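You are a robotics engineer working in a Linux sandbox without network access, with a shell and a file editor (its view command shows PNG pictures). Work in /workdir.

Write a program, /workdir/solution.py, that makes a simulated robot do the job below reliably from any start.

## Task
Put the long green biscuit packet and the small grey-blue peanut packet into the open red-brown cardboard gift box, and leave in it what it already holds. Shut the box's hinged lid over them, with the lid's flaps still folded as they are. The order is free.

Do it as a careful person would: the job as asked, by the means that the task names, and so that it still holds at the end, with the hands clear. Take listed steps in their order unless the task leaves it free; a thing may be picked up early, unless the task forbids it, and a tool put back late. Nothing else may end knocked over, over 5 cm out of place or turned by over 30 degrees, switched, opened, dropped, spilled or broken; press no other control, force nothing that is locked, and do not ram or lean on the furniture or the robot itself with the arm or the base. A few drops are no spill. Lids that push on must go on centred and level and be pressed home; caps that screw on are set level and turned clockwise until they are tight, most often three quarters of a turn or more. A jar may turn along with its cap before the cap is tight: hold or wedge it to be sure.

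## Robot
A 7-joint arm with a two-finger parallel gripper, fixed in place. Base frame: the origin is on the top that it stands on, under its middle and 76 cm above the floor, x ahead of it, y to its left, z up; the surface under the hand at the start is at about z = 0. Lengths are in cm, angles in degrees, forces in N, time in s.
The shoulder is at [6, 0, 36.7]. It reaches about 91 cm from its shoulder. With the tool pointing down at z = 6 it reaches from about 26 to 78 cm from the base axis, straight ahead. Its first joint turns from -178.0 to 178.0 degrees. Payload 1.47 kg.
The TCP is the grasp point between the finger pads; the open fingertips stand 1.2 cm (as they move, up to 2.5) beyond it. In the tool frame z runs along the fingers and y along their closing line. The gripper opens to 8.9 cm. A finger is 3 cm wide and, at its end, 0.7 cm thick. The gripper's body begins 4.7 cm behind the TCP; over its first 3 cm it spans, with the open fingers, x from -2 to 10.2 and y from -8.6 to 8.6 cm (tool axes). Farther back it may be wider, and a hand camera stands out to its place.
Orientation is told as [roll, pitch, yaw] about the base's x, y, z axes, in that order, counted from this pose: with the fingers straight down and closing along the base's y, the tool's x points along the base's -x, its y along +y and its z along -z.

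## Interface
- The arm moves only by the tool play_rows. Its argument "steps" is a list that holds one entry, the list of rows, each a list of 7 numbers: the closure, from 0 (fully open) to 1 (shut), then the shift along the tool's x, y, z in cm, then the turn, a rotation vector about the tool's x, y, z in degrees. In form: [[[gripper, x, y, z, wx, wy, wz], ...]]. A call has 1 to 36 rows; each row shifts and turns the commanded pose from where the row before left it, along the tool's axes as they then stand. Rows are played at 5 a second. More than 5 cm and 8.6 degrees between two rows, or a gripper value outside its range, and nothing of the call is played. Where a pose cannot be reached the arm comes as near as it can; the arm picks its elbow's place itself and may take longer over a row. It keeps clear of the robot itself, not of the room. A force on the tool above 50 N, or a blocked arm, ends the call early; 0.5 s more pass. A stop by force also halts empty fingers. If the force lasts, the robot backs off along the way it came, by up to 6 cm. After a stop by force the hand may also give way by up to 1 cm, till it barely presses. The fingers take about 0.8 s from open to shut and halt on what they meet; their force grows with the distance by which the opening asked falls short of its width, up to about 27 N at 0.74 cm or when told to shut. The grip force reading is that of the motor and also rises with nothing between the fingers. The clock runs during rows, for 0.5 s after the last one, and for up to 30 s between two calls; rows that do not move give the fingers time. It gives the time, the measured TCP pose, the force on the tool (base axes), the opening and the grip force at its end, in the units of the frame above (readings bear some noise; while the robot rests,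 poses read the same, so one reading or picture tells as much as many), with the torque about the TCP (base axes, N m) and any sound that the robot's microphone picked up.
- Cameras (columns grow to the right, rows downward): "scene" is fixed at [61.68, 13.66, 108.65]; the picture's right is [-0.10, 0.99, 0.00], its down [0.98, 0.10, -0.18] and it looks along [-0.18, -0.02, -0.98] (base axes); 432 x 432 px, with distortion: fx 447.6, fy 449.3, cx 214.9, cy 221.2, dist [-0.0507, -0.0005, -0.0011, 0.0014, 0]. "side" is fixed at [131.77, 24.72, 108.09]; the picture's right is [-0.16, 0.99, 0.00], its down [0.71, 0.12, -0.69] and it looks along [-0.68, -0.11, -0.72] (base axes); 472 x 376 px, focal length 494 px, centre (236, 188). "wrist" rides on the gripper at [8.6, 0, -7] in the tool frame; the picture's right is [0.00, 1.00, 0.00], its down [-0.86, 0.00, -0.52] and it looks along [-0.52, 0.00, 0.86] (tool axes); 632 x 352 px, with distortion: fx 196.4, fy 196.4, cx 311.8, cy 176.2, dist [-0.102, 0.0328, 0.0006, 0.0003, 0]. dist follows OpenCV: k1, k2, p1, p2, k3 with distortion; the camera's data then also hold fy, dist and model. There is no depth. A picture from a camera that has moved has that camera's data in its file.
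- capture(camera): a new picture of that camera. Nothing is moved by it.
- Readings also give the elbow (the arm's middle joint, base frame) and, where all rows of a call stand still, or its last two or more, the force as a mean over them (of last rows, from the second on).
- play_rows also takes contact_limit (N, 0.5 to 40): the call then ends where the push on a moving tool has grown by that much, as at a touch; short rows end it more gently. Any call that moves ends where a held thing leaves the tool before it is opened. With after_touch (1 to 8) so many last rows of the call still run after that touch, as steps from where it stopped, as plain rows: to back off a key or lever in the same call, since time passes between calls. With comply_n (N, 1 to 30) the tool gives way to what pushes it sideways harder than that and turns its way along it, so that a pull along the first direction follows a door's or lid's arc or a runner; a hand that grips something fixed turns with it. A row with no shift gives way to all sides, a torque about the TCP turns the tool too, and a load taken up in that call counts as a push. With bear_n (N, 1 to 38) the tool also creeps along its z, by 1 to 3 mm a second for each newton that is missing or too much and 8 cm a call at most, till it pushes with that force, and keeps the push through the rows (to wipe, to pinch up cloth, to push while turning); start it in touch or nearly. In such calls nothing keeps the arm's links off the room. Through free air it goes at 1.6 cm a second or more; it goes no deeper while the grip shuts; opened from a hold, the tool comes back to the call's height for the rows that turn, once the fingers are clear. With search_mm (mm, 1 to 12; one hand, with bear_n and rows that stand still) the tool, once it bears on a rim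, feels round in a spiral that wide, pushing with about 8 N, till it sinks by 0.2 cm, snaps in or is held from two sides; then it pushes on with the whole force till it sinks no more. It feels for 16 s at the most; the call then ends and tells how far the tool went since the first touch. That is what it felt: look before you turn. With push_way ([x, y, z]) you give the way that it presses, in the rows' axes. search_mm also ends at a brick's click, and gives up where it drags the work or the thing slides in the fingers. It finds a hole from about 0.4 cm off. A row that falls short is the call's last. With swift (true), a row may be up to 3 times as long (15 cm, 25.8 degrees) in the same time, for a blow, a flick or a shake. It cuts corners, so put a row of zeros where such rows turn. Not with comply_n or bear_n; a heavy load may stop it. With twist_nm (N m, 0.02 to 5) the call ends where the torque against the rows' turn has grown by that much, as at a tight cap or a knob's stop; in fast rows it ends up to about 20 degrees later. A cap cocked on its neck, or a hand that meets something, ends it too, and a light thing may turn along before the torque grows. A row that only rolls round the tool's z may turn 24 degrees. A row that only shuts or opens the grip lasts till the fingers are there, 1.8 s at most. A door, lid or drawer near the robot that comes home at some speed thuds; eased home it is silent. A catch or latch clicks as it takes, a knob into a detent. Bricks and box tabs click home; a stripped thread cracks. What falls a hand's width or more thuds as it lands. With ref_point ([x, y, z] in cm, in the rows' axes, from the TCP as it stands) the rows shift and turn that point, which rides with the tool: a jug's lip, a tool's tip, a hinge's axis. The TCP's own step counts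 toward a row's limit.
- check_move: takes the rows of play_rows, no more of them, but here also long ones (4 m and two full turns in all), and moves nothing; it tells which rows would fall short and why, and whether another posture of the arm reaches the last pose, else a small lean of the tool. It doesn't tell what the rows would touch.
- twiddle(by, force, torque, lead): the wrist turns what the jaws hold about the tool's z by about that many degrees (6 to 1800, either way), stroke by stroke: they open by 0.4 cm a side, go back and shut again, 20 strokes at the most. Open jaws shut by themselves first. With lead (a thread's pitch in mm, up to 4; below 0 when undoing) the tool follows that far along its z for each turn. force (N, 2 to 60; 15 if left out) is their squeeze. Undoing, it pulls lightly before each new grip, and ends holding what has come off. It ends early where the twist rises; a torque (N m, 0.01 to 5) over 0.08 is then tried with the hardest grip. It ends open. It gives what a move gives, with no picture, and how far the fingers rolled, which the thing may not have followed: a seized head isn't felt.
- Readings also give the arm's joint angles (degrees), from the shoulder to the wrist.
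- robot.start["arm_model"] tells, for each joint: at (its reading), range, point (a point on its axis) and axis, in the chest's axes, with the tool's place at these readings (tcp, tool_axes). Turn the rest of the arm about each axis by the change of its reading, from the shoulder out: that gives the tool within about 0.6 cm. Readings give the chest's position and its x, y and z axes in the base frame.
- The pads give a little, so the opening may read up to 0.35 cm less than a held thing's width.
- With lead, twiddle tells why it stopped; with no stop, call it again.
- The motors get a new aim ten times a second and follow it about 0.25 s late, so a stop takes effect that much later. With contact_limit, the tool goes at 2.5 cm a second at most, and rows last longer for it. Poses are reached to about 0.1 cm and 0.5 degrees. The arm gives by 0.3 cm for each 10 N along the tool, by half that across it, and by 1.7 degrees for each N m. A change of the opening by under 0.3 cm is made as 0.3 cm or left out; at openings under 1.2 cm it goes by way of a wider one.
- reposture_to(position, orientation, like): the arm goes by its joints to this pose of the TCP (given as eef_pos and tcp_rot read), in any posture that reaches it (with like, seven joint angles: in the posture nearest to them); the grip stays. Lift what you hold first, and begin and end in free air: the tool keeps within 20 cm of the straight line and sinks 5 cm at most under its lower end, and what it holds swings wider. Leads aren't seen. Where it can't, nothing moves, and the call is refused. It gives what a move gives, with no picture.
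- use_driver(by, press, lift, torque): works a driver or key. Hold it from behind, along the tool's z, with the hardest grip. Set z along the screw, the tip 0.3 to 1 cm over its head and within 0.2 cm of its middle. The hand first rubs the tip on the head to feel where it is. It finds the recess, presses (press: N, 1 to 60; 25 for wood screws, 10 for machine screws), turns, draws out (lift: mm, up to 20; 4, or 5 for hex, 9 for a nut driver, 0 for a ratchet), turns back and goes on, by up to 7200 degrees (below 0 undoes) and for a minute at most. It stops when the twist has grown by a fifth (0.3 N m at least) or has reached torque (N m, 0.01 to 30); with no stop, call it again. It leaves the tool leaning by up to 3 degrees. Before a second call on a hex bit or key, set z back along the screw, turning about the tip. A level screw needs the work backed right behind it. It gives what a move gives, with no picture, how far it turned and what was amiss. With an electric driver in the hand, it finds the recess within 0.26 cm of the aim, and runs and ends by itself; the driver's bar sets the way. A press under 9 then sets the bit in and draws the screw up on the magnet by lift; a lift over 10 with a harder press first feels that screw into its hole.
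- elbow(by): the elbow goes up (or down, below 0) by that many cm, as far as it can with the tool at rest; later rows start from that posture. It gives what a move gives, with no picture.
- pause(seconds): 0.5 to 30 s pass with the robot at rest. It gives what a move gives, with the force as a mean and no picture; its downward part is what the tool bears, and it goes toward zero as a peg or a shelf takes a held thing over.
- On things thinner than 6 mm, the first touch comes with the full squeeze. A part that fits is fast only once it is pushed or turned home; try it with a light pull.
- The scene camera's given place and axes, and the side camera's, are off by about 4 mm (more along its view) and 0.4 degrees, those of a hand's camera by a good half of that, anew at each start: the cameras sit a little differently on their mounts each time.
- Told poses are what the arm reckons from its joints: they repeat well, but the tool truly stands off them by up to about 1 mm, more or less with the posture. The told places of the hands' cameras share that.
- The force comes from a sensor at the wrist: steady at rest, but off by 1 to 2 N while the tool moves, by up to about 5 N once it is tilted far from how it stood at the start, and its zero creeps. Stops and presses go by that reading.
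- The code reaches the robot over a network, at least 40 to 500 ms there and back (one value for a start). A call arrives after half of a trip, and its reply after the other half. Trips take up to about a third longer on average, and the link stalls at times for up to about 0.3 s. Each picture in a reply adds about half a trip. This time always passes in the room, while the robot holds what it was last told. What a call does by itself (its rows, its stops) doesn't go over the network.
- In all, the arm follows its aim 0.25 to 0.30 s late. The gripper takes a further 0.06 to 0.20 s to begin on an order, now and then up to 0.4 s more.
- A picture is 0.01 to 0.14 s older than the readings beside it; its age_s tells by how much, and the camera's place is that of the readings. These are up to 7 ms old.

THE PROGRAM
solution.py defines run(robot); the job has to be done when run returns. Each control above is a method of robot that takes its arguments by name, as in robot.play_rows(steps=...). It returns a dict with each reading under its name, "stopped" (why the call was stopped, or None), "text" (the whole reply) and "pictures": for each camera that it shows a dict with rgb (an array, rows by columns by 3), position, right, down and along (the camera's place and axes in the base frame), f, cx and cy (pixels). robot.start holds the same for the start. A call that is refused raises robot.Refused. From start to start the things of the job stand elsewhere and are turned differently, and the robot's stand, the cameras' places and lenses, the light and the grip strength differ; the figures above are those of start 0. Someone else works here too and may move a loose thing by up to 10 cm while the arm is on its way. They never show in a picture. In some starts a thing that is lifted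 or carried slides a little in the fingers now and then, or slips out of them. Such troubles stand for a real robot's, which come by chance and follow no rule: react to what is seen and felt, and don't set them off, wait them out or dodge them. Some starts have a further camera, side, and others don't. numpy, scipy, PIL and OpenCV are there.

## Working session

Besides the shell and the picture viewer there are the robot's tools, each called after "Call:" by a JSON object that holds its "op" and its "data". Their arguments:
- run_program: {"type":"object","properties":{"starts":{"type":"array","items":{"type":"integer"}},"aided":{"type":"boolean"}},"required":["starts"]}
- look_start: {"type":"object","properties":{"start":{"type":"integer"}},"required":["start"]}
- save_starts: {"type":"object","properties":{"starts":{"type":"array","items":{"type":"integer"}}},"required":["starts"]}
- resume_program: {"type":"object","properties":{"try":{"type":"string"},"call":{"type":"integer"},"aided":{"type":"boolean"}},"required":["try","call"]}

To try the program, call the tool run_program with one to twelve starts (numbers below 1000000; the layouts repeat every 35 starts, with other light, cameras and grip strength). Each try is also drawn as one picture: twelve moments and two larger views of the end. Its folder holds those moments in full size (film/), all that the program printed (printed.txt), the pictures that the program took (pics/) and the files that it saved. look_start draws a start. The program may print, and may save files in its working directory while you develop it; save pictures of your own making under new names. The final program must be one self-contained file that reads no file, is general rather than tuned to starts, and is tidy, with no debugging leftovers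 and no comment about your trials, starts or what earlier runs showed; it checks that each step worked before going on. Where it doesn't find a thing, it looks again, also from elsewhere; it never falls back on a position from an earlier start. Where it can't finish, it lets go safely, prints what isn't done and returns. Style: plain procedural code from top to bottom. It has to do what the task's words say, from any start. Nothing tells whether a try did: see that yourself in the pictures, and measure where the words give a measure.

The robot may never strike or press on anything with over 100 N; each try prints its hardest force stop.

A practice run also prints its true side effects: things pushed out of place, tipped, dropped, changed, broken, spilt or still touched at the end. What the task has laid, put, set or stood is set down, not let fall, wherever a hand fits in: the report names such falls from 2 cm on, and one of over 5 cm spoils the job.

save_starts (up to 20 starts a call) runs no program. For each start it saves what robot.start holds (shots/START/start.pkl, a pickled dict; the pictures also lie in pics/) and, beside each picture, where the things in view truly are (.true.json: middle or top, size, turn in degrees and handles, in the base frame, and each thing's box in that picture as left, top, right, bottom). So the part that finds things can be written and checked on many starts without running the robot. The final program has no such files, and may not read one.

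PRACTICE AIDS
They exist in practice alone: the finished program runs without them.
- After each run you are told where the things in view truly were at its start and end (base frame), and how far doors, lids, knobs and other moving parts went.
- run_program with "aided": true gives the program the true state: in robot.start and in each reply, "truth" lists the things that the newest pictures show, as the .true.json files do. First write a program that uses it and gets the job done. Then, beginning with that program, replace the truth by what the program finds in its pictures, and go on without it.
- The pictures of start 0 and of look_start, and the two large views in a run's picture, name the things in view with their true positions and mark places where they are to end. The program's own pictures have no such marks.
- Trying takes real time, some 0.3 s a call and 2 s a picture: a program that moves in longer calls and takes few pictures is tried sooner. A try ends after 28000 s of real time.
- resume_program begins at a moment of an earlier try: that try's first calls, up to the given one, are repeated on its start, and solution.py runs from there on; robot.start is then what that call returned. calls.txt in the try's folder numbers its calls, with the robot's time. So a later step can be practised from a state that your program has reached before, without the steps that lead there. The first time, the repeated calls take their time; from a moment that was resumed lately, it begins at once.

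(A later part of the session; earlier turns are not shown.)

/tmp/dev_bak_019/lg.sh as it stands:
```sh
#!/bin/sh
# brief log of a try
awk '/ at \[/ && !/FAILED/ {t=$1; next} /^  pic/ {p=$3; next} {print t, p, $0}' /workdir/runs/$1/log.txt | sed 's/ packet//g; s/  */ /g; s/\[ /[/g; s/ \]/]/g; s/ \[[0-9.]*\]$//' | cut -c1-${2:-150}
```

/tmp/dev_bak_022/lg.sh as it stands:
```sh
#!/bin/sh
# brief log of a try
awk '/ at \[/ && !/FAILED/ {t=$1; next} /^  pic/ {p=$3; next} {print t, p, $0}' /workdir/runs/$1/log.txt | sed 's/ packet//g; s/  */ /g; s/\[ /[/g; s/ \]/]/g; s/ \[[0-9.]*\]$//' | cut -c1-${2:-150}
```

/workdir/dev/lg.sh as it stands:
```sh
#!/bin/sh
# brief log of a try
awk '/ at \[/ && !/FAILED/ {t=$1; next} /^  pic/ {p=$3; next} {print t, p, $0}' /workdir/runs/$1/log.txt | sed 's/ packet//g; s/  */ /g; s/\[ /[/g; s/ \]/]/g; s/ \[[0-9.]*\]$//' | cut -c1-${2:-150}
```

Call:
{"op": "run_program", "data": {"starts": [233,238,239,240,268,280,281,282]}}

```text
start 233: the program ran to its end; ended at 287 s after 94 calls; force stops 0; side effects: none; picture: runs/030_start233/film.png
truly, at the start (base frame, cm): biscuit packet middle [85.4, -1.1, 1.0], turned -159.0 degrees; gift box middle [80.7, -19.5, 3.2], turned -89.0 degrees; peanut packet middle [33.8, -4.8, 1.0], turned 151.0 degrees; box lid middle [88.8, -19.0, 13.0], turned to -10.0 degrees (shut 90.0, open -90.0)
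truly, at the end (base frame, cm): biscuit packet middle [81.0, -22.9, 1.0]; gift box middle [80.7, -19.5, 3.2], turned -89.0 degrees; peanut packet middle [80.9, -22.1, 2.7]; box lid middle [80.8, -19.1, 6.4], turned to 90.0 degrees (shut 90.0, open -90.0); box tuck flap middle [74.4, -19.2, 5.2], turned to 110.0 degrees (shut 90.0, open 0.0); box left lid wing middle [81.0, -10.4, 4.4], turned to 88.0 degrees (shut 90.0, open 0.0); wafer bar middle [80.6, -12.8, 2.5], turned -89.0 degrees; handful of shredded paper middle [80.6, -15.1, 0.9], turned -89.0 degrees; box right lid wing middle [81.3, -27.8, 4.4], turned to 88.0 degrees (shut 90.0, open 0.0); lower blank front wall middle [74.0, -35.2, 0.1], turned to 0.0 degrees (shut 90.0, open 0.0); upper blank front wall middle [72.6, -35.4, 0.2], turned to 0.0 degrees (shut 90.0, open 0.0); upper blank left front tab middle [84.2, -34.3, 0.2], turned to 0.0 degrees (shut 90.0, open 0.0); lower blank left front tab middle [85.7, -34.4, 0.1], turned to 0.0 degrees (shut 90.0, open 0.0); lower blank right front tab middle [62.3, -35.4, 0.1], turned to -0.0 degrees (shut 90.0, open 0.0); upper blank right front tab middle [60.9, -36.0, 0.2], turned to -0.0 degrees (shut 90.0, open 0.0); flat box blank middle [73.3, -45.3, 0.2], turned -176.0 degrees
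truly, parts that move: box lid turns from 90 (shut) to -90 (open) degrees: -10 at the start, -10.1 to 90 on the way, 90 at the end; box tuck flap turns from 90 (shut) to 0 (open) degrees: 102 at the start, 102 to 110 on the way, 110 at the end; box right lid wing turns from 90 (shut) to 0 (open) degrees: 88 at the start, 88 to 88 on the way, 88 at the end; box left lid wing turns from 90 (shut) to 0 (open) degrees: 88 at the start, 88 to 88 on the way, 88 at the end; lower blank front wall turns from 90 (shut) to 0 (open) degrees: 0 at the start, 0 to 0 on the way, 0 at the end; upper blank front wall turns from 90 (shut) to 0 (open) degrees: 0 at the start, 0 to 0 on the way, 0 at the end; upper blank left front tab turns from 90 (shut) to 0 (open) degrees: 0 at the start, 0 to 0 on the way, 0 at the end; lower blank left front tab turns from 90 (shut) to 0 (open) degrees: 0 at the start, 0 to 0 on the way, 0 at the end
drag biscuit packet 89.6 True
Done: both packets are in the box and its lid is shut.
cpu 99

start 238: the program ran to its end; ended at 312 s after 109 calls; force stops 0; side effects: none; picture: runs/030_start238/film.png
truly, at the start (base frame, cm): biscuit packet middle [86.7, -4.6, 1.0], turned 90.0 degrees; gift box middle [69.3, -18.3, 3.2], turned -73.0 degrees; peanut packet middle [19.9, 8.8, 1.0], turned -133.0 degrees; box lid middle [76.9, -15.5, 13.0], turned to -10.0 degrees (shut 90.0, open -90.0); gift with a red bow middle [20.7, -31.0, 10.0], turned -179.0 degrees; gift with a pink bow middle [20.5, -50.3, 10.0], turned 179.0 degrees; tape roll middle [36.0, -55.2, 7.8], turned to -0.0 degrees (shut 0.0, open 360.0); maroon gift middle [20.9, -31.1, 3.2], turned 179.0 degrees; tape dispenser middle [36.5, -51.4, 4.5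], turned 172.0 degrees; gift with a pink knot middle [20.7, -50.2, 3.2], turned -180.0 degrees; upper blank right front tab middle [50.9, -36.0, 0.2], turned to -0.0 degrees (shut 90.0, open 0.0); upper blank right wall middle [51.4, -46.2, 0.2], turned to 0.0 degrees (shut 90.0, open 0.0)
truly, at the end (base frame, cm): biscuit packet middle [70.7, -21.5, 1.0]; gift box middle [69.3, -18.3, 3.2], turned -73.0 degrees; peanut packet middle [68.9, -20.2, 2.7]; box lid middle [69.3, -17.9, 6.4], turned to 90.0 degrees (shut 90.0, open -90.0); box left lid wing middle [67.0, -9.5, 4.4], turned to 88.0 degrees (shut 90.0, open 0.0); box tuck flap middle [63.0, -19.9, 5.1], turned to 102.0 degrees (shut 90.0, open 0.0); wafer bar middle [67.3, -11.9, 2.5], turned -73.0 degrees; handful of shredded paper middle [68.0, -14.1, 0.9], turned -73.0 degrees; upper blank left front tab middle [74.2, -34.3, 0.2], turned to 0.0 degrees (shut 90.0, open 0.0); lower blank left front tab middle [75.7, -34.4, 0.1], turned to 0.0 degrees (shut 90.0, open 0.0); lower blank front wall middle [64.0, -35.2, 0.1], turned to 0.0 degrees (shut 90.0, open 0.0); upper blank front wall middle [62.6, -35.4, 0.2], turned to 0.0 degrees (shut 90.0, open 0.0); upper blank right front tab middle [50.9, -36.0, 0.2], turned to -0.0 degrees (shut 90.0, open 0.0); upper blank left wall middle [75.2, -44.5, 0.2], turned to 0.0 degrees (shut 90.0, open 0.0); lower blank left wall middle [76.3, -44.6, 0.1], turned to 0.0 degrees (shut 90.0, open 0.0); flat box blank middle [63.3, -45.3, 0.2], turned -176.0 degrees
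truly, parts that move: box lid turns from 90 (shut) to -90 (open) degrees: -10 at the start, -10 to 90 on the way, 90 at the end; tape roll turns from 0 (shut) to 360 (open) degrees: -0 at the start, -0 to -0 on the way, -0 at the end; upper blank right front tab turns from 90 (shut) to 0 (open) degrees: -0 at the start, -0 to -0 on the way, -0 at the end; upper blank right wall turns from 90 (shut) to 0 (open) degrees: 0 at the start, 0 to 0 on the way, 0 at the end; box tuck flap turns from 90 (shut) to 0 (open) degrees: 102 at the start, 102 to 102 on the way, 102 at the end; box right lid wing turns from 90 (shut) to 0 (open) degrees: 88 at the start, 88 to 88 on the way, 88 at the end; box left lid wing turns from 90 (shut) to 0 (open) degrees: 88 at the start, 88 to 88 on the way, 88 at the end; lower blank front wall turns from 90 (shut) to 0 (open) degrees: 0 at the start, 0 to 0 on the way, 0 at the end
drag biscuit packet 82.2 True
failed move 201.1 stopped in row 11: the force on the tool changed by as much as was ask
drag peanut packet 208.5 True
Done: both packets are in the box and its lid is shut.
cpu 120

start 239: the program ran to its end; ended at 234 s after 94 calls; force stops 0; side effects: none; picture: runs/030_start239/film.png
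truly, at the start (base frame, cm): biscuit packet middle [55.1, 41.7, 1.0], turned -86.0 degrees; gift box middle [37.5, 13.2, 3.2], turned 133.0 degrees; peanut packet middle [20.9, 6.6, 1.0], turned -154.0 degrees; box lid middle [31.8, 7.4, 13.0], turned to -10.0 degrees (shut 90.0, open -90.0); box tuck flap middle [31.9, 7.5, 19.7], turned to 102.0 degrees (shut 90.0, open 0.0); box left lid wing middle [39.2, 2.4, 13.0], turned to 88.0 degrees (shut 90.0, open 0.0); gift with a red bow middle [33.0, -10.8, 10.0], turned -134.0 degrees; gift with a pink bow middle [46.5, -24.6, 10.0], turned -136.0 degrees; piece of tape middle [55.2, -9.7, 7.6], turned -142.0 degrees; maroon gift middle [33.2, -10.7, 3.2], turned -135.0 degrees; box right lid wing middle [27.4, 15.2, 13.0], turned to 88.0 degrees (shut 90.0, open 0.0); tape roll middle [60.9, -17.1, 7.8], turned to -0.0 degrees (shut 0.0, open 360.0); gift with a pink knot middle [46.6, -24.4, 3.2], turned -134.0 degrees; wafer bar middle [42.0, 8.2, 2.5], turned 133.0 degrees; tape dispenser middle [58.6, -14.1, 4.5], turned -142.0 degrees
truly, at the end (base frame, cm): biscuit packet middle [35.4, 15.2, 1.0]; gift box middle [37.5, 13.2, 3.2], turned 133.0 degrees; peanut packet middle [36.0, 15.5, 2.9]; box lid middle [37.7, 12.8, 6.4], turned to 90.0 degrees (shut 90.0, open -90.0); box right lid wing middle [31.5, 19.0, 4.4], turned to 88.0 degrees (shut 90.0, open 0.0); box tuck flap middle [42.5, 17.3, 5.1], turned to 102.0 degrees (shut 90.0, open 0.0); box left lid wing middle [43.3, 6.2, 4.4], turned to 88.0 degrees (shut 90.0, open 0.0); wafer bar middle [42.0, 8.2, 2.5], turned 132.0 degrees; handful of shredded paper middle [40.5, 9.9, 0.9], turned 132.0 degrees; gift with a red bow middle [33.0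, -10.8, 10.0], turned -134.0 degrees; maroon gift middle [33.2, -10.7, 3.2], turned -135.0 degrees; upper blank right front tab middle [57.9, 7.0, 0.2], turned to -0.0 degrees (shut 90.0, open 0.0); lower blank right front tab middle [58.4, 8.4, 0.1], turned to -0.0 degrees (shut 90.0, open 0.0); piece of tape middle [55.2, -9.7, 7.6], turned -142.0 degrees; upper blank front wall middle [65.7, 15.7, 0.2], turned to 0.0 degrees (shut 90.0, open 0.0); lower blank front wall middle [66.6, 16.9, 0.1], turned to 0.0 degrees (shut 90.0, open 0.0)
truly, parts that move: box lid turns from 90 (shut) to -90 (open) degrees: -10 at the start, -10 to 90 on the way, 90 at the end; box tuck flap turns from 90 (shut) to 0 (open) degrees: 102 at the start, 102 to 102 on the way, 102 at the end; box left lid wing turns from 90 (shut) to 0 (open) degrees: 88 at the start, 88 to 88 on the way, 88 at the end; box right lid wing turns from 90 (shut) to 0 (open) degrees: 88 at the start, 88 to 88 on the way, 88 at the end; tape roll turns from 0 (shut) to 360 (open) degrees: -0 at the start, -0 to -0 on the way, -0 at the end; upper blank right front tab turns from 90 (shut) to 0 (open) degrees: -0 at the start, -0 to -0 on the way, -0 at the end; lower blank right front tab turns from 90 (shut) to 0 (open) degrees: -0 at the start, -0 to -0 on the way, -0 at the end; upper blank front wall turns from 90 (shut) to 0 (open) degrees: 0 at the start, 0 to 0 on the way, 0 at the end
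drag peanut packet 148.2 True
Done: both packets are in the box and its lid is shut.
cpu 89

start 240: the program ran to its end; ended at 266 s after 97 calls; force stops 0; side effects: none; picture: runs/030_start240/film.png
truly, at the start (base frame, cm): biscuit packet middle [46.5, -33.9, 1.0], turned -62.0 degrees; gift box middle [27.3, -54.2, 3.2], turned -116.0 degrees; peanut packet middle [15.6, -15.1, 1.0], turned -101.0 degrees; box lid middle [34.8, -57.3, 13.0], turned to -10.0 degrees (shut 90.0, open -90.0); box left lid wing middle [36.7, -48.6, 13.0], turned to 88.0 degrees (shut 90.0, open 0.0); box tuck flap middle [34.7, -57.3, 19.7], turned to 102.0 degrees (shut 90.0, open 0.0); wafer bar middle [30.3, -48.1, 2.5], turned -116.0 degrees; box right lid wing middle [29.1, -64.3, 13.0], turned to 88.0 degrees (shut 90.0, open 0.0); handful of shredded paper middle [29.3, -50.2, 0.9], turned -116.0 degrees
truly, at the end (base frame, cm): biscuit packet middle [25.2, -56.9, 1.0]; gift box middle [27.3, -54.2, 3.2], turned -116.0 degrees; peanut packet middle [25.7, -56.4, 2.8]; box lid middle [27.6, -53.9, 6.4], turned to 90.0 degrees (shut 90.0, open -90.0); box left lid wing middle [31.7, -46.2, 4.4], turned to 88.0 degrees (shut 90.0, open 0.0); box tuck flap middle [21.7, -51.0, 5.1], turned to 102.0 degrees (shut 90.0, open 0.0); wafer bar middle [30.2, -48.1, 2.5], turned -116.0 degrees; handful of shredded paper middle [29.2, -50.2, 0.9], turned -116.0 degrees; box right lid wing middle [24.1, -61.8, 4.4], turned to 88.0 degrees (shut 90.0, open 0.0); upper blank left front tab middle [21.2, -69.6, 0.2], turned to 0.0 degrees (shut 90.0, open 0.0); lower blank front wall middle [13.3, -63.0, 0.1], turned to 0.0 degrees (shut 90.0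, open 0.0); upper blank front wall middle [12.2, -62.2, 0.2], turned to 0.0 degrees (shut 90.0, open 0.0); lower blank left front tab middle [22.1, -70.8, 0.1], turned to 0.0 degrees (shut 90.0, open 0.0); lower blank right front tab middle [4.9, -54.9, 0.1], turned to -0.0 degrees (shut 90.0, open 0.0); upper blank right front tab middle [3.5, -54.3, 0.2], turned to -0.0 degrees (shut 90.0, open 0.0); upper blank left wall middle [14.7, -77.5, 0.2], turned to 0.0 degrees (shut 90.0, open 0.0)
truly, parts that move: box lid turns from 90 (shut) to -90 (open) degrees: -10 at the start, -10 to 90 on the way, 90 at the end; box left lid wing turns from 90 (shut) to 0 (open) degrees: 88 at the start, 88 to 88 on the way, 88 at the end; box tuck flap turns from 90 (shut) to 0 (open) degrees: 102 at the start, 102 to 102 on the way, 102 at the end; box right lid wing turns from 90 (shut) to 0 (open) degrees: 88 at the start, 88 to 88 on the way, 88 at the end; lower blank front wall turns from 90 (shut) to 0 (open) degrees: 0 at the start, 0 to 0 on the way, 0 at the end; upper blank front wall turns from 90 (shut) to 0 (open) degrees: 0 at the start, 0 to 0 on the way, 0 at the end; upper blank left front tab turns from 90 (shut) to 0 (open) degrees: 0 at the start, 0 to 0 on the way, 0 at the end; lower blank left front tab turns from 90 (shut) to 0 (open) degrees: 0 at the start, 0 to 0 on the way, 0 at the end
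drag peanut packet 159.7 True
reposture refused 159.7 [ 19.94 -23.26  28.  ]
Done: both packets are in the box and its lid is shut.
cpu 78

start 268: the program ran to its end; ended at 270 s after 96 calls; force stops 0; side effects: none; picture: runs/030_start268/film.png
truly, at the start (base frame, cm): biscuit packet middle [85.4, -1.1, 1.0], turned -159.0 degrees; gift box middle [80.7, -19.5, 3.2], turned -89.0 degrees; peanut packet middle [33.8, -4.8, 1.0], turned 151.0 degrees; box lid middle [88.8, -19.0, 13.0], turned to -10.0 degrees (shut 90.0, open -90.0); gift with a red bow middle [30.7, -31.0, 10.0], turned -179.0 degrees; gift with a pink bow middle [30.5, -50.3, 10.0], turned 179.0 degrees; maroon gift middle [30.9, -31.1, 3.2], turned 179.0 degrees; tape roll middle [46.0, -55.2, 7.8], turned to -0.0 degrees (shut 0.0, open 360.0); tape dispenser middle [46.5, -51.4, 4.5], turned 172.0 degrees; gift with a pink knot middle [30.7, -50.2, 3.2], turned -180.0 degrees; upper blank right front tab middle [60.9, -36.0, 0.2], turned to -0.0 degrees (shut 90.0, open 0.0); lower blank right front tab middle [62.3, -35.4, 0.1], turned to -0.0 degrees (shut 90.0, open 0.0); upper blank right wall middle [61.4, -46.2, 0.2], turned to 0.0 degrees (shut 90.0, open 0.0); lower blank right wall middle [62.5, -45.6, 0.1], turned to 0.0 degrees (shut 90.0, open 0.0); handful of shredded paper middle [44.5, -65.3, 2.0], turned 178.0 degrees
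truly, at the end (base frame, cm): biscuit packet middle [80.4, -22.8, 1.0]; gift box middle [80.7, -19.5, 3.2], turned -89.0 degrees; peanut packet middle [81.3, -21.9, 2.6]; box lid middle [80.8, -19.1, 6.4], turned to 90.0 degrees (shut 90.0, open -90.0); box tuck flap middle [74.2, -19.2, 5.1], turned to 102.0 degrees (shut 90.0, open 0.0); box left lid wing middle [81.0, -10.4, 4.4], turned to 88.0 degrees (shut 90.0, open 0.0); wafer bar middle [80.6, -12.8, 2.5], turned -89.0 degrees; handful of shredded paper middle [80.6, -15.1, 0.9], turned -89.0 degrees; box right lid wing middle [81.3, -27.8, 4.4], turned to 88.0 degrees (shut 90.0, open 0.0); lower blank front wall middle [74.0, -35.2, 0.1], turned to 0.0 degrees (shut 90.0, open 0.0); upper blank front wall middle [72.6, -35.4, 0.2], turned to 0.0 degrees (shut 90.0, open 0.0); upper blank left front tab middle [84.2, -34.3, 0.2], turned to 0.0 degrees (shut 90.0, open 0.0); lower blank left front tab middle [85.7, -34.4, 0.1], turned to 0.0 degrees (shut 90.0, open 0.0); lower blank right front tab middle [62.3, -35.4, 0.1], turned to -0.0 degrees (shut 90.0, open 0.0); upper blank right front tab middle [60.9, -36.0, 0.2], turned to -0.0 degrees (shut 90.0, open 0.0); flat box blank middle [73.3, -45.3, 0.2], turned -176.0 degrees
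truly, parts that move: box lid turns from 90 (shut) to -90 (open) degrees: -10 at the start, -10 to 90 on the way, 90 at the end; tape roll turns from 0 (shut) to 360 (open) degrees: -0 at the start, -0 to -0 on the way, -0 at the end; upper blank right front tab turns from 90 (shut) to 0 (open) degrees: -0 at the start, -0 to -0 on the way, -0 at the end; lower blank right front tab turns from 90 (shut) to 0 (open) degrees: -0 at the start, -0 to -0 on the way, -0 at the end; upper blank right wall turns from 90 (shut) to 0 (open) degrees: 0 at the start, 0 to 0 on the way, 0 at the end; lower blank right wall turns from 90 (shut) to 0 (open) degrees: 0 at the start, 0 to 0 on the way, 0 at the end; box tuck flap turns from 90 (shut) to 0 (open) degrees: 102 at the start, 102 to 102 on the way, 102 at the end; box right lid wing turns from 90 (shut) to 0 (open) degrees: 88 at the start, 88 to 88 on the way, 88 at the end
drag biscuit packet 77.6 True
Done: both packets are in the box and its lid is shut.
cpu 92

start 280: the program ran to its end; ended at 173 s after 79 calls; force stops 0; side effects: none; picture: runs/030_start280/film.png
truly, at the start (base frame, cm): biscuit packet middle [39.6, 3.0, 1.0], turned -84.0 degrees; gift box middle [37.4, 21.3, 3.2], turned 35.0 degrees; peanut packet middle [76.1, -1.6, 1.0], turned -102.0 degrees; box lid middle [32.4, 27.7, 13.0], turned to -10.0 degrees (shut 90.0, open -90.0); box tuck flap middle [32.5, 27.6, 19.7], turned to 102.0 degrees (shut 90.0, open 0.0); box right lid wing middle [40.7, 31.1, 13.0], turned to 88.0 degrees (shut 90.0, open 0.0); box left lid wing middle [26.5, 21.0, 13.0], turned to 88.0 degrees (shut 90.0, open 0.0); wafer bar middle [32.0, 17.4, 2.5], turned 35.0 degrees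; handful of shredded paper middle [33.8, 18.8, 0.9], turned 35.0 degrees; upper blank right front tab middle [39.1, 35.9, 0.2], turned to -0.0 degrees (shut 90.0, open 0.0); gift with a red bow middle [69.3, 31.0, 10.0], turned 1.0 degrees; upper blank front wall middle [27.4, 35.4, 0.2], turned to 0.0 degrees (shut 90.0, open 0.0); lower blank front wall middle [26.0, 35.2, 0.1], turned to 0.0 degrees (shut 90.0, open 0.0); lower blank right wall middle [37.5, 45.6, 0.1], turned to 0.0 degrees (shut 90.0, open 0.0); upper blank right wall middle [38.6, 46.2, 0.2], turned to 0.0 degrees (shut 90.0, open 0.0); tape roll middle [54.0, 55.2, 7.8], turned to -0.0 degrees (shut 0.0, open 360.0)
truly, at the end (base frame, cm): biscuit packet middle [40.2, 23.3, 1.0]; gift box middle [37.5, 21.3, 3.2], turned 35.0 degrees; peanut packet middle [39.1, 22.2, 2.7]; box lid middle [37.1, 21.2, 6.4], turned to 90.0 degrees (shut 90.0, open -90.0); box left lid wing middle [29.8, 16.5, 4.4], turned to 88.0 degrees (shut 90.0, open 0.0); box tuck flap middle [40.9, 15.8, 5.1], turned to 102.0 degrees (shut 90.0, open 0.0); box right lid wing middle [43.9, 26.5, 4.4], turned to 88.0 degrees (shut 90.0, open 0.0); wafer bar middle [32.0, 17.4, 2.5], turned 35.0 degrees; handful of shredded paper middle [33.9, 18.8, 0.9], turned 35.0 degrees; upper blank front wall middle [27.4, 35.4, 0.2], turned to 0.0 degrees (shut 90.0, open 0.0); lower blank right front tab middle [37.7, 35.4, 0.1], turned to -0.0 degrees (shut 90.0, open 0.0); lower blank front wall middle [26.0, 35.2, 0.1], turned to 0.0 degrees (shut 90.0, open 0.0); upper blank right front tab middle [39.1, 35.9, 0.2], turned to -0.0 degrees (shut 90.0, open 0.0); upper blank left front tab middle [15.8, 34.2, 0.2], turned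 to 0.0 degrees (shut 90.0, open 0.0); lower blank left front tab middle [14.3, 34.4, 0.1], turned to 0.0 degrees (shut 90.0, open 0.0); flat box blank middle [26.7, 45.3, 0.2], turned 4.0 degrees
truly, parts that move: box lid turns from 90 (shut) to -90 (open) degrees: -10 at the start, -10 to 90 on the way, 90 at the end; box tuck flap turns from 90 (shut) to 0 (open) degrees: 102 at the start, 102 to 102 on the way, 102 at the end; box right lid wing turns from 90 (shut) to 0 (open) degrees: 88 at the start, 88 to 88 on the way, 88 at the end; box left lid wing turns from 90 (shut) to 0 (open) degrees: 88 at the start, 88 to 88 on the way, 88 at the end; upper blank right front tab turns from 90 (shut) to 0 (open) degrees: -0 at the start, -0 to -0 on the way, -0 at the end; upper blank front wall turns from 90 (shut) to 0 (open) degrees: 0 at the start, 0 to 0 on the way, 0 at the end; lower blank front wall turns from 90 (shut) to 0 (open) degrees: 0 at the start, 0 to 0 on the way, 0 at the end; lower blank right wall turns from 90 (shut) to 0 (open) degrees: 0 at the start, 0 to 0 on the way, 0 at the end
Done: both packets are in the box and its lid is shut.
cpu 54

start 281: the program ran to its end; ended at 217 s after 79 calls; force stops 0; side effects: none; picture: runs/030_start281/film.png
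truly, at the start (base frame, cm): biscuit packet middle [81.1, 5.4, 1.0], turned -150.0 degrees; gift box middle [72.8, -16.1, 3.2], turned 138.0 degrees; peanut packet middle [25.9, 6.2, 1.0], turned -21.0 degrees; box lid middle [67.7, -22.4, 13.0], turned to -10.0 degrees (shut 90.0, open -90.0); box right lid wing middle [62.6, -15.1, 13.0], turned to 88.0 degrees (shut 90.0, open 0.0); box tuck flap middle [67.8, -22.3, 19.7], turned to 102.0 degrees (shut 90.0, open 0.0); gift with a red bow middle [30.7, -31.0, 10.0], turned -179.0 degrees
truly, at the end (base frame, cm): biscuit packet middle [70.3, -13.6, 1.0]; gift box middle [72.8, -16.1, 3.2], turned 138.0 degrees; peanut packet middle [71.2, -15.3, 2.7]; box lid middle [73.1, -16.4, 6.4], turned to 90.0 degrees (shut 90.0, open -90.0); box tuck flap middle [77.4, -11.5, 5.1], turned to 102.0 degrees (shut 90.0, open 0.0); box right lid wing middle [66.3, -10.9, 4.4], turned to 88.0 degrees (shut 90.0, open 0.0); box left lid wing middle [79.3, -22.5, 4.4], turned to 88.0 degrees (shut 90.0, open 0.0); wafer bar middle [77.9, -20.6, 2.5], turned 138.0 degrees; handful of shredded paper middle [76.2, -19.0, 0.9], turned 138.0 degrees; upper blank front wall middle [72.6, -35.4, 0.2], turned to 0.0 degrees (shut 90.0, open 0.0); lower blank front wall middle [74.0, -35.2, 0.1], turned to 0.0 degrees (shut 90.0, open 0.0); lower blank right front tab middle [62.3, -35.4, 0.1], turned to -0.0 degrees (shut 90.0, open 0.0); upper blank left front tab middle [84.2, -34.3, 0.2], turned to 0.0 degrees (shut 90.0, open 0.0); upper blank right front tab middle [60.9, -36.0, 0.2], turned to -0.0 degrees (shut 90.0, open 0.0); lower blank left front tab middle [85.7, -34.4, 0.1], turned to 0.0 degrees (shut 90.0,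 open 0.0); flat box blank middle [73.3, -45.3, 0.2], turned -176.0 degrees
truly, parts that move: box lid turns from 90 (shut) to -90 (open) degrees: -10 at the start, -10 to 90 on the way, 90 at the end; box right lid wing turns from 90 (shut) to 0 (open) degrees: 88 at the start, 88 to 88 on the way, 88 at the end; box tuck flap turns from 90 (shut) to 0 (open) degrees: 102 at the start, 102 to 102 on the way, 102 at the end; box left lid wing turns from 90 (shut) to 0 (open) degrees: 88 at the start, 88 to 88 on the way, 88 at the end; upper blank front wall turns from 90 (shut) to 0 (open) degrees: 0 at the start, 0 to 0 on the way, 0 at the end; lower blank front wall turns from 90 (shut) to 0 (open) degrees: 0 at the start, 0 to 0 on the way, 0 at the end; lower blank right front tab turns from 90 (shut) to 0 (open) degrees: -0 at the start, -0 to -0 on the way, -0 at the end; upper blank right front tab turns from 90 (shut) to 0 (open) degrees: -0 at the start, -0 to -0 on the way, -0 at the end
Done: both packets are in the box and its lid is shut.
cpu 56

start 282: the program ran to its end; ended at 176 s after 80 calls; force stops 0; side effects: none; picture: runs/030_start282/film.png
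truly, at the start (base frame, cm): biscuit packet middle [37.4, 48.0, 1.0], turned 161.0 degrees; gift box middle [42.8, 17.5, 3.2], turned 158.0 degrees; peanut packet middle [21.1, 27.9, 1.0], turned 167.0 degrees; box lid middle [40.1, 9.9, 13.0], turned to -10.0 degrees (shut 90.0, open -90.0); box tuck flap middle [40.2, 10.0, 19.7], turned to 102.0 degrees (shut 90.0, open 0.0); box left lid wing middle [48.9, 8.4, 13.0], turned to 88.0 degrees (shut 90.0, open 0.0); box right lid wing middle [32.9, 15.1, 13.0], turned to 88.0 degrees (shut 90.0, open 0.0); gift with a red bow middle [29.5, -14.3, 10.0], turned -134.0 degrees; maroon gift middle [29.7, -14.3, 3.2], turned -135.0 degrees; tape roll middle [57.4, -20.6, 7.8], turned to -0.0 degrees (shut 0.0, open 360.0); wafer bar middle [49.0, 14.9, 2.5], turned 158.0 degrees; upper blank right front tab middle [54.3, 3.5, 0.2], turned to -0.0 degrees (shut 90.0, open 0.0); gift with a pink bow middle [43.0, -28.1, 10.0], turned -136.0 degrees; lower blank right front tab middle [54.9, 4.9, 0.1], turned to -0.0 degrees (shut 90.0, open 0.0); tape dispenser middle [55.1, -17.6, 4.5], turned -142.0 degrees; handful of shredded paper middle [46.9, 15.8, 0.9], turned 158.0 degrees
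truly, at the end (base frame, cm): biscuit packet middle [39.8, 18.6, 1.0]; gift box middle [42.8, 17.5, 3.2], turned 158.0 degrees; peanut packet middle [40.3, 19.0, 2.8]; box lid middle [43.2, 17.3, 6.4], turned to 90.0 degrees (shut 90.0, open -90.0); box tuck flap middle [45.7, 23.3, 5.1], turned to 102.0 degrees (shut 90.0, open 0.0); box right lid wing middle [35.0, 20.2, 4.4], turned to 88.0 degrees (shut 90.0, open 0.0); box left lid wing middle [51.1, 13.6, 4.4], turned to 88.0 degrees (shut 90.0, open 0.0); wafer bar middle [49.0, 14.9, 2.5], turned 158.0 degrees; handful of shredded paper middle [46.9, 15.8, 0.9], turned 158.0 degrees; lower blank right front tab middle [54.9, 4.9, 0.1], turned to -0.0 degrees (shut 90.0, open 0.0); upper blank right front tab middle [54.3, 3.5, 0.2], turned to -0.0 degrees (shut 90.0, open 0.0); upper blank front wall middle [62.2, 12.2, 0.2], turned to 0.0 degrees (shut 90.0, open 0.0); lower blank front wall middle [63.0, 13.3, 0.1], turned to 0.0 degrees (shut 90.0, open 0.0); gift with a red bow middle [29.5, -14.3, 10.0], turned -134.0 degrees; upper blank left front tab middle [69.6, 21.2, 0.2], turned to 0.0 degrees (shut 90.0, open 0.0); lower blank left front tab middle [70.7, 22.1, 0.1], turned to 0.0 degrees (shut 90.0, open 0.0)
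truly, parts that move: box lid turns from 90 (shut) to -90 (open) degrees: -10 at the start, -10 to 90 on the way, 90 at the end; box tuck flap turns from 90 (shut) to 0 (open) degrees: 102 at the start, 102 to 102 on the way, 102 at the end; box left lid wing turns from 90 (shut) to 0 (open) degrees: 88 at the start, 88 to 88 on the way, 88 at the end; box right lid wing turns from 90 (shut) to 0 (open) degrees: 88 at the start, 88 to 88 on the way, 88 at the end; tape roll turns from 0 (shut) to 360 (open) degrees: -0 at the start, -0 to -0 on the way, -0 at the end; upper blank right front tab turns from 90 (shut) to 0 (open) degrees: -0 at the start, -0 to -0 on the way, -0 at the end; lower blank right front tab turns from 90 (shut) to 0 (open) degrees: -0 at the start, -0 to -0 on the way, -0 at the end; upper blank front wall turns from 90 (shut) to 0 (open) degrees: 0 at the start, 0 to 0 on the way, 0 at the end
Done: both packets are in the box and its lid is shut.
cpu 56
```

```bash
cd /workdir/dev; cat t12.py; ./lg.sh 030_start233 170 | tail -42
```

```text
from lib import *
import re
run=sys.argv[1]; t0,t1=map(float,sys.argv[2:4]); s=int(run.split('start')[1])%35; box=truth(s)[0]; card=panel_points(box_panels(100),.2)[0]; arm=arm_chain(start(s))
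from scipy.spatial import cKDTree
K=cKDTree(card)
for l in open(f'/workdir/runs/{run}/log.txt'):
    m=re.match(r'\s+([\d.]+) at (\[.*?\]) (\[.*?\]) gap ([\d.]+) F (\[.*?\]) J (\[.*?\])',l)
    if m and t0<=float(m[1])<=t1:
        p,r,g,F,J=[eval(m[k]) for k in range(2,7)]; R=turn('xyz',r)@TOOL_DOWN; c,rad=hand_balls(g)
        d,i=K.query(to_frame(box,c@R.T+p)); d-=rad; k=d.argmin(); L,lr=link_balls(arm,np.array([J],float)); dl=K.query(to_frame(box,L[0]))[0]-lr
        print(m[1],p,r,g,F,'clear %.1f'%d[k],'ball',c[k].round(1),'card',card[i[k]].round(1),'links %.1f'%dl.min())
97.6 #17 fit_packet (biscuit [74.2 -0. 200. 1.3] 14.00) -> ([74.6 0.95 198. 1.3] 0.80)
97.6 #17 fit_packet (biscuit [74.2 -0. 200. 1.3] 14.00) -> ([74.75 0.95 200. 1.3] 0.80)
97.6 #17 right_colour (biscuit [74.75 0.95 200. 1.3]) -> True
97.6 #17 plan_transfer (biscuit [74.75 0.95 200. 1.3]) -> ([-3.01 -2.17 -0.85 0.48 3.69 -0.05 2.85 -90.09 -18.42 -1.76] 1.36)
107.9 #18 box_moved () -> False
110.8 #19 fit_packet (biscuit [74.75 0.95 200. 1.3] 3.00) -> ([74.55 1.05 198. 1.3] 0.84)
110.8 #19 lies_at (biscuit [74.75 0.95 200. 1.3]) -> True
123.4 #21 held [0.05 0.01 0.07] swing 0.1 q 0.98
127.0 #21 plan_place (biscuit) -> ([3.5 -0.04 2.91 -90.85 -18.88 -0.58] 1.14)
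127.0 #21 in_reach () -> True
141.4 #22 held [-0.28 0.05 0.37] swing -0.1 q 0.81
141.4 #23 fit_box 1 ([80.82 -19.18 270.35 100.] 0.28) before 32/36 after 33
141.4 #23 box_moved () -> False
141.4 #23 adjust_place (biscuit [3.5 -0.04 2.91 -90.85 -18.88 -0.58]) -> ([3.74 -0.03 2.72 -89.92 -17.83 -2.28] 0.94)
147.1 #24 held [-0.2 -0. -0.02] swing 0.4 q 0.95
147.1 #24 adjust_place (biscuit [3.74 -0.03 2.72 -89.92 -17.83 -2.28]) -> ([3.5 -0.02 2.69 -91.14 -17.74 -0.24] 0.98)
156.6 #24 lay_in_box (biscuit) -> True
160.9 #25 fit_packet (biscuit [80.9 -19.25 270.75 100.] 6.00 -0.70) -> ([81.05 -22.85 90. 2.3] 0.76)
160.9 #25_in_box (biscuit) -> [3.6 0.1 -180.75 1.4]
160.9 #28 find_packets (peanut) -> (([33.4 -5.4 160. 1.3] 0.83) ([85. 0.6 220. 1.3] 0.57) ([59.8 -33. 160. 1.3] 0.49) ([22. -24. 80. 1.3] 0.47))
173.0 #30 fit_packet (peanut [33.4 -5.4 160. 1.3] 14.00) -> ([33.8 -4.85 152. 1.3] 0.89)
173.0 #30 fit_packet (peanut [33.4 -5.4 160. 1.3] 14.00) -> ([33.8 -5. 152. 1.3] 0.88)
173.0 #30 right_colour (peanut [33.8 -4.85 152. 1.3]) -> True
173.0 #30 plan_transfer (peanut [33.8 -4.85 152. 1.3]) -> ([181.03 -13.22 -0.28 0.07 3.3 0.33 3.32 -88.92 -20.41 -1.96] 2.14)
184.9 #31 fit_packet (peanut [33.8 -4.85 152. 1.3] 3.00) -> ([33.75 -5.3 154. 1.3] 0.83)
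184.9 #31 lies_at (peanut [33.8 -4.85 152. 1.3]) -> True
197.7 #33 held [0.05 0.06 -0.01] swing 0.0 q 0.96
201.4 #33 plan_place (peanut) -> ([3.44 0.08 3.3 -86.82 -18.76 -5.67] 1.58)
201.4 #33 in_reach () -> True
223.6 #34 held [0.17 0.07 0.09] swing -0.1 q 0.80
223.6 #35 fit_box 1 ([80.38 -19.25 269.65 100.] 0.28) before 32/36 after 33
223.6 #35 box_moved () -> False
223.6 #35 adjust_place (peanut [3.44 0.08 3.3 -86.82 -18.76 -5.67]) -> ([3.42 0.14 3.26 -85.03 -18.29 -8.02] 1.59)
229.1 #36 held [0.04 -0.03 -0.03] swing -0.1 q 0.96
229.1 #36 adjust_place (peanut [3.42 0.14 3.26 -85.03 -18.29 -8.02]) -> ([3.42 0.05 3.25 -86.61 -18.81 -6.25] 1.57)
238.6 #36 lay_in_box (peanut) -> True
243.1 #37 fit_packet (peanut [80.9 -19.25 270.75 100.] 6.00 -0.70) -> ([80.9 -22.05 274. 4.3] 0.87)
243.1 #37_in_box (peanut) -> [2.8 -0.04 3.25 3.46]
243.1 #37 plan_lid () -> ([-6. 13. -92.66 -57.52 -11.01] 8.13)
253.0 #38 box_moved () -> False
257.8 #38 269.6 at [74.69, -12.72, 9.01] [-10.7, -57.7, -2.2] gap 0.0 F [0.5, 0.5, 1.9] J [17, 68, -36, 103, -7, -42, -145] FAILED [74.66 -12.77 8.59] stopped in row 29: 
285.9 #40 fit_lid ([80.9 -19.25 270.75 100.] <32>) -> ([80.9 -19.25 270.75 0.] 0.93)
```

```bash
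cd /workdir/dev; python3 t12.py 030_start233 140 262 | cut -c1-190; grep -h "^plan_lid" ../runs/019*/log.txt ../runs/02[013]*/log.txt ../runs/030*/log.txt | sed 's/.*-> //; s/  */ /g' | tr -d '[]()' | awk '{printf "%s %s %s %s %s c%s\n",$1,$2,$3,$4,$5,$6}' | sort -t c -k2 -n | tail -22; cat t9.py
```

```text
141.4 [80.39, -22.74, 27.99] [-0.7, -19.0, -0.2] 3.0 [0.1, 0.0, -0.4] clear 8.3 ball [-1.1  1.9  2.1] card [ 1.8  6.8 19.5] links 31.3
147.1 [80.04, -23.04, 8.67] [-2.0, -17.7, 0.7] 3.0 [0.4, 0.1, 0.0] clear 2.6 ball [ 1.1 -1.9  2.1] card [ 8.9 -1.2  6.2] links 16.0
151.8 [79.95, -22.8, 4.58] [-0.3, -18.0, -0.5] 3.0 [0.2, 0.1, -0.1] clear 1.3 ball [ 0.8 -4.1 -3.6] card [ 8.9 -2.8  6.2] links 13.4
153.5 [79.94, -22.82, 4.58] [-0.2, -17.8, -0.5] 6.2 [0.3, 0.2, 0.0] clear 0.5 ball [ 0.8 -4.2 -2.5] card [ 8.9 -2.4  6.2] links 13.4
156.6 [79.87, -22.81, 9.52] [-0.2, -17.8, -0.5] 3.2 [0.4, -0.4, 0.1] clear 3.0 ball [ 1.1 -2.   2.1] card [ 8.9 -1.4  6.2] links 16.1
159.1 [79.91, -22.77, 27.97] [-0.2, -17.8, -0.5] 3.2 [0.3, 0.5, 0.1] clear 8.6 ball [-1.1  2.   2.1] card [ 1.8  6.8 19.5] links 31.8
160.9 [78.2, -14.69, 27.97] [-14.5, 9.3, 53.3] 3.2 [0.1, 0.6, 0.1] clear 9.2 ball [-1.1 -2.   2.1] card [-3.5  6.8 19.5] links 30.7
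170.8 [33.43, -5.31, 28.05] [0.0, 6.5, 168.8] 3.2 [-0.1, -0.2, 0.4] clear 42.5 ball [ 9.1  0.  -7.5] card [-8.9 -6.8  6.2] links 59.7
173.0 [32.42, -10.24, 27.99] [0.0, 6.4, 168.7] 3.2 [0.3, 0.2, 0.1] clear 43.0 ball [ 9.1  0.  -7.5] card [-7.9 -6.8  6.2] links 59.8
182.6 [34.0, -4.54, 27.98] [-0.3, -13.4, -116.8] 3.2 [0.1, -0.1, -0.1] clear 42.2 ball [ 0.   6.2 -4.5] card [-8.9 -6.8  6.2] links 56.0
184.9 [33.81, -4.78, 7.99] [-0.3, -13.4, -117.2] 8.28 [0.2, 0.0, -0.1] clear 32.5 ball [ 0.   8.1 -6.4] card [-8.9 -6.8  6.2] links 42.2
190.4 [33.65, -5.1, 1.97] [-0.3, -13.4, -117.2] 8.28 [0.6, 0.1, 0.0] clear 31.7 ball [ 0.   8.1 -6.4] card [-8.9 -6.8  6.2] links 38.9
194.7 [33.78, -4.8, 2.96] [-0.5, -13.4, -116.9] 3.45 [0.3, 0.0, -0.2] clear 33.3 ball [ 0.   6.3 -4.6] card [-8.9 -6.8  6.2] links 39.4
197.7 [33.79, -4.67, 11.2] [-0.3, -13.3, -116.9] 3.45 [0.0, 0.3, -0.5] clear 34.6 ball [ 0.   6.3 -4.6] card [-8.9 -6.8  6.2] links 43.9
201.4 [33.83, -4.49, 27.98] [-0.3, -13.3, -116.9] 3.45 [0.4, -0.1, -0.1] clear 42.3 ball [ 0.   6.3 -4.6] card [-8.9 -6.8  6.2] links 56.0
223.6 [80.82, -22.58, 27.89] [-5.8, -18.5, 4.0] 3.45 [0.0, 0.3, 0.2] clear 7.9 ball [-1.1  2.1  2.1] card [ 1.4  6.8 19.5] links 31.0
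229.1 [80.92, -22.53, 9.27] [-7.9, -18.1, 5.7] 3.45 [0.1, 0.0, -0.1] clear 2.9 ball [ 1.1 -2.1  2.1] card [ 8.9 -0.2  6.2] links 16.0
233.8 [80.91, -22.51, 5.29] [-6.6, -18.5, 4.3] 3.45 [0.7, 0.2, -0.3] clear 2.2 ball [ 0.8 -3.6 -2.9] card [ 8.9 -1.4  6.2] links 13.5
235.5 [80.9, -22.51, 5.27] [-6.6, -18.5, 4.3] 7.24 [0.6, 0.1, 0.0] clear 0.8 ball [ 1.1 -4.2 -0.3] card [ 8.9 -1.   5.6] links 13.5
238.6 [80.88, -22.44, 10.26] [-6.6, -18.5, 4.3] 3.45 [0.7, 0.2, 0.6] clear 3.2 ball [-1.1 -2.3  0.4] card [ 8.7  3.2 11.5] links 16.4
241.2 [80.93, -22.38, 28.05] [-6.6, -18.6, 4.3] 3.45 [0.3, 0.1, 0.5] clear 8.0 ball [-1.1  2.1  2.1] card [ 1.2  6.8 19.5] links 30.6
243.1 [78.58, -14.32, 27.95] [-15.1, 12.6, 59.9] 3.45 [0.7, 0.2, 0.3] clear 8.8 ball [-1.1 -2.1  2.1] card [-4.1  6.8 19.5] links 29.9
253.0 [93.89, -12.53, 27.95] [-10.7, -57.4, -2.2] 3.45 [0.3, 0.6, 0.1] clear 4.7 ball [ 9.1  0.  -7.5] card [-8.3  6.8 19.5] links 18.8
255.5 [93.86, -12.51, 28.06] [-10.6, -57.4, -2.3] 0.0 [0.2, 0.6, 0.0] clear 4.8 ball [ 9.1  0.  -7.5] card [-8.3  6.8 19.5] links 18.8
257.8 [93.85, -12.5, 19.51] [-10.6, -57.4, -2.3] 0.0 [0.5, 0.3, 1.2] clear 0.0 ball [ 9.1  0.  -7.5] card [-8.7  4.1 15.3] links 14.1
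-0.26 11.06 89.08 -0.22 7.38 c0.01
0.09 11.02 89.98 -6.11 -4.45 c0.01
0.2 11.07 -88.08 -3.76 0.86 c0.01
0.26 11.09 -86.97 -4.38 1.09 c0.01
-0.54 11.27 87.32 8.14 3.82 c0.02
-0.51 11.33 -95.1 -8.85 -6.33 c0.04
0.07 11.45 90.67 7.74 -2.01 c0.05
0.09 11.37 -105.53 -8.56 -1.11 c0.05
-2.51 11.35 -110.58 -11.61 -4.04 c0.10
-1.43 11.51 -91.03 -14.59 -0.05 c0.11
-1.5 11.49 -90.52 -14.49 -0.41 c0.12
-2.24 11.32 -96.02 1.53 -19.78 c0.13
-2.5 11.25 -97.81 1.02 -18.98 c0.13
1.83 11.26 114.19 11.77 -20.81 c0.16
2.07 11.61 -83.9 -3.15 22.94 c0.17
3.22 11.6 110.41 18.3 -9.7 c0.21
-1.55 11.97 88.55 19.67 2.04 c0.34
-1.92 11.88 -88.84 -22.3 -0.23 c0.37
-6. 13. 177.57 -4.81 43.16 c1.68
-6. 13. -180. -7.7 43.24 c1.77
-6. 13. 177.14 -5.17 44.05 c1.81
-6. 13. -92.66 -57.52 -11.01 c8.13
from lib import *
exec(open('t4.py').read().split('card=box_field')[0].split('import time')[1])
card=box_field(100.)
for s in map(int,sys.argv[1:]):
    box,P,T=truth(s); job=dict(arm=arm_chain(start(s)),box=box,card=card,room=room_field(truth_room(T)),packed={},held=None,failed=[])
    V=start_views(start(s),('scene','side')); o=''
    for n in ('biscuit','peanut'):
        name=n+' packet'; pk=np.array([*P[n][:2],P[n][3],1.3])
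        for attempt in range(3):
            v,c=plan_transfer(job,name,pk); g=v[None,:4]; gs=grasp_strain(job,name,pk,g)[0]
            o+=f' {n[0]} {c:.1f} g{gs:.1f} ({wrap(v[0],180):.0f} {v[1]:.0f} {v[2]:.0f})'
            if gs<=1.2+.6*attempt: break
            view=dict(V[0],cloth=np.maximum(V[0]['cloth'],1-V[0]['valid']))
            path,dc,after=plan_drag(job,name,pk,[view]); sh=(path[4][0]-path[3][0])[:2]
            ok=not(dc>min(2+gs,25) or after>.8*gs)
            o+=f' DRAG{sh.round(0)} lean {lean_of(path[0][1][None])[0]:.0f} c{dc:.1f} a{after:.1f} {"" if ok else "NO"}'
            if not ok: break
            pk[:2]+=.85*sh
        held=held_points(name,pk,g,*grasp_poses(name,pk,g)[:2]); pts=to_frame(box,placed(held,*place_poses(job,held,v[None,4:])))[0]
        ax=pts[9]-pts[5]; nrm=unit(np.cross(ax,pts[12]-pts[2])); o+=f' t{np.degrees(np.arccos(abs(nrm[2]))):.0f} |'
        job['packed'][name]=np.array([*pts[7,:2],np.degrees(np.arctan2(ax[1],ax[0]))-90,1.3])
    print(s,o,flush=True)
```

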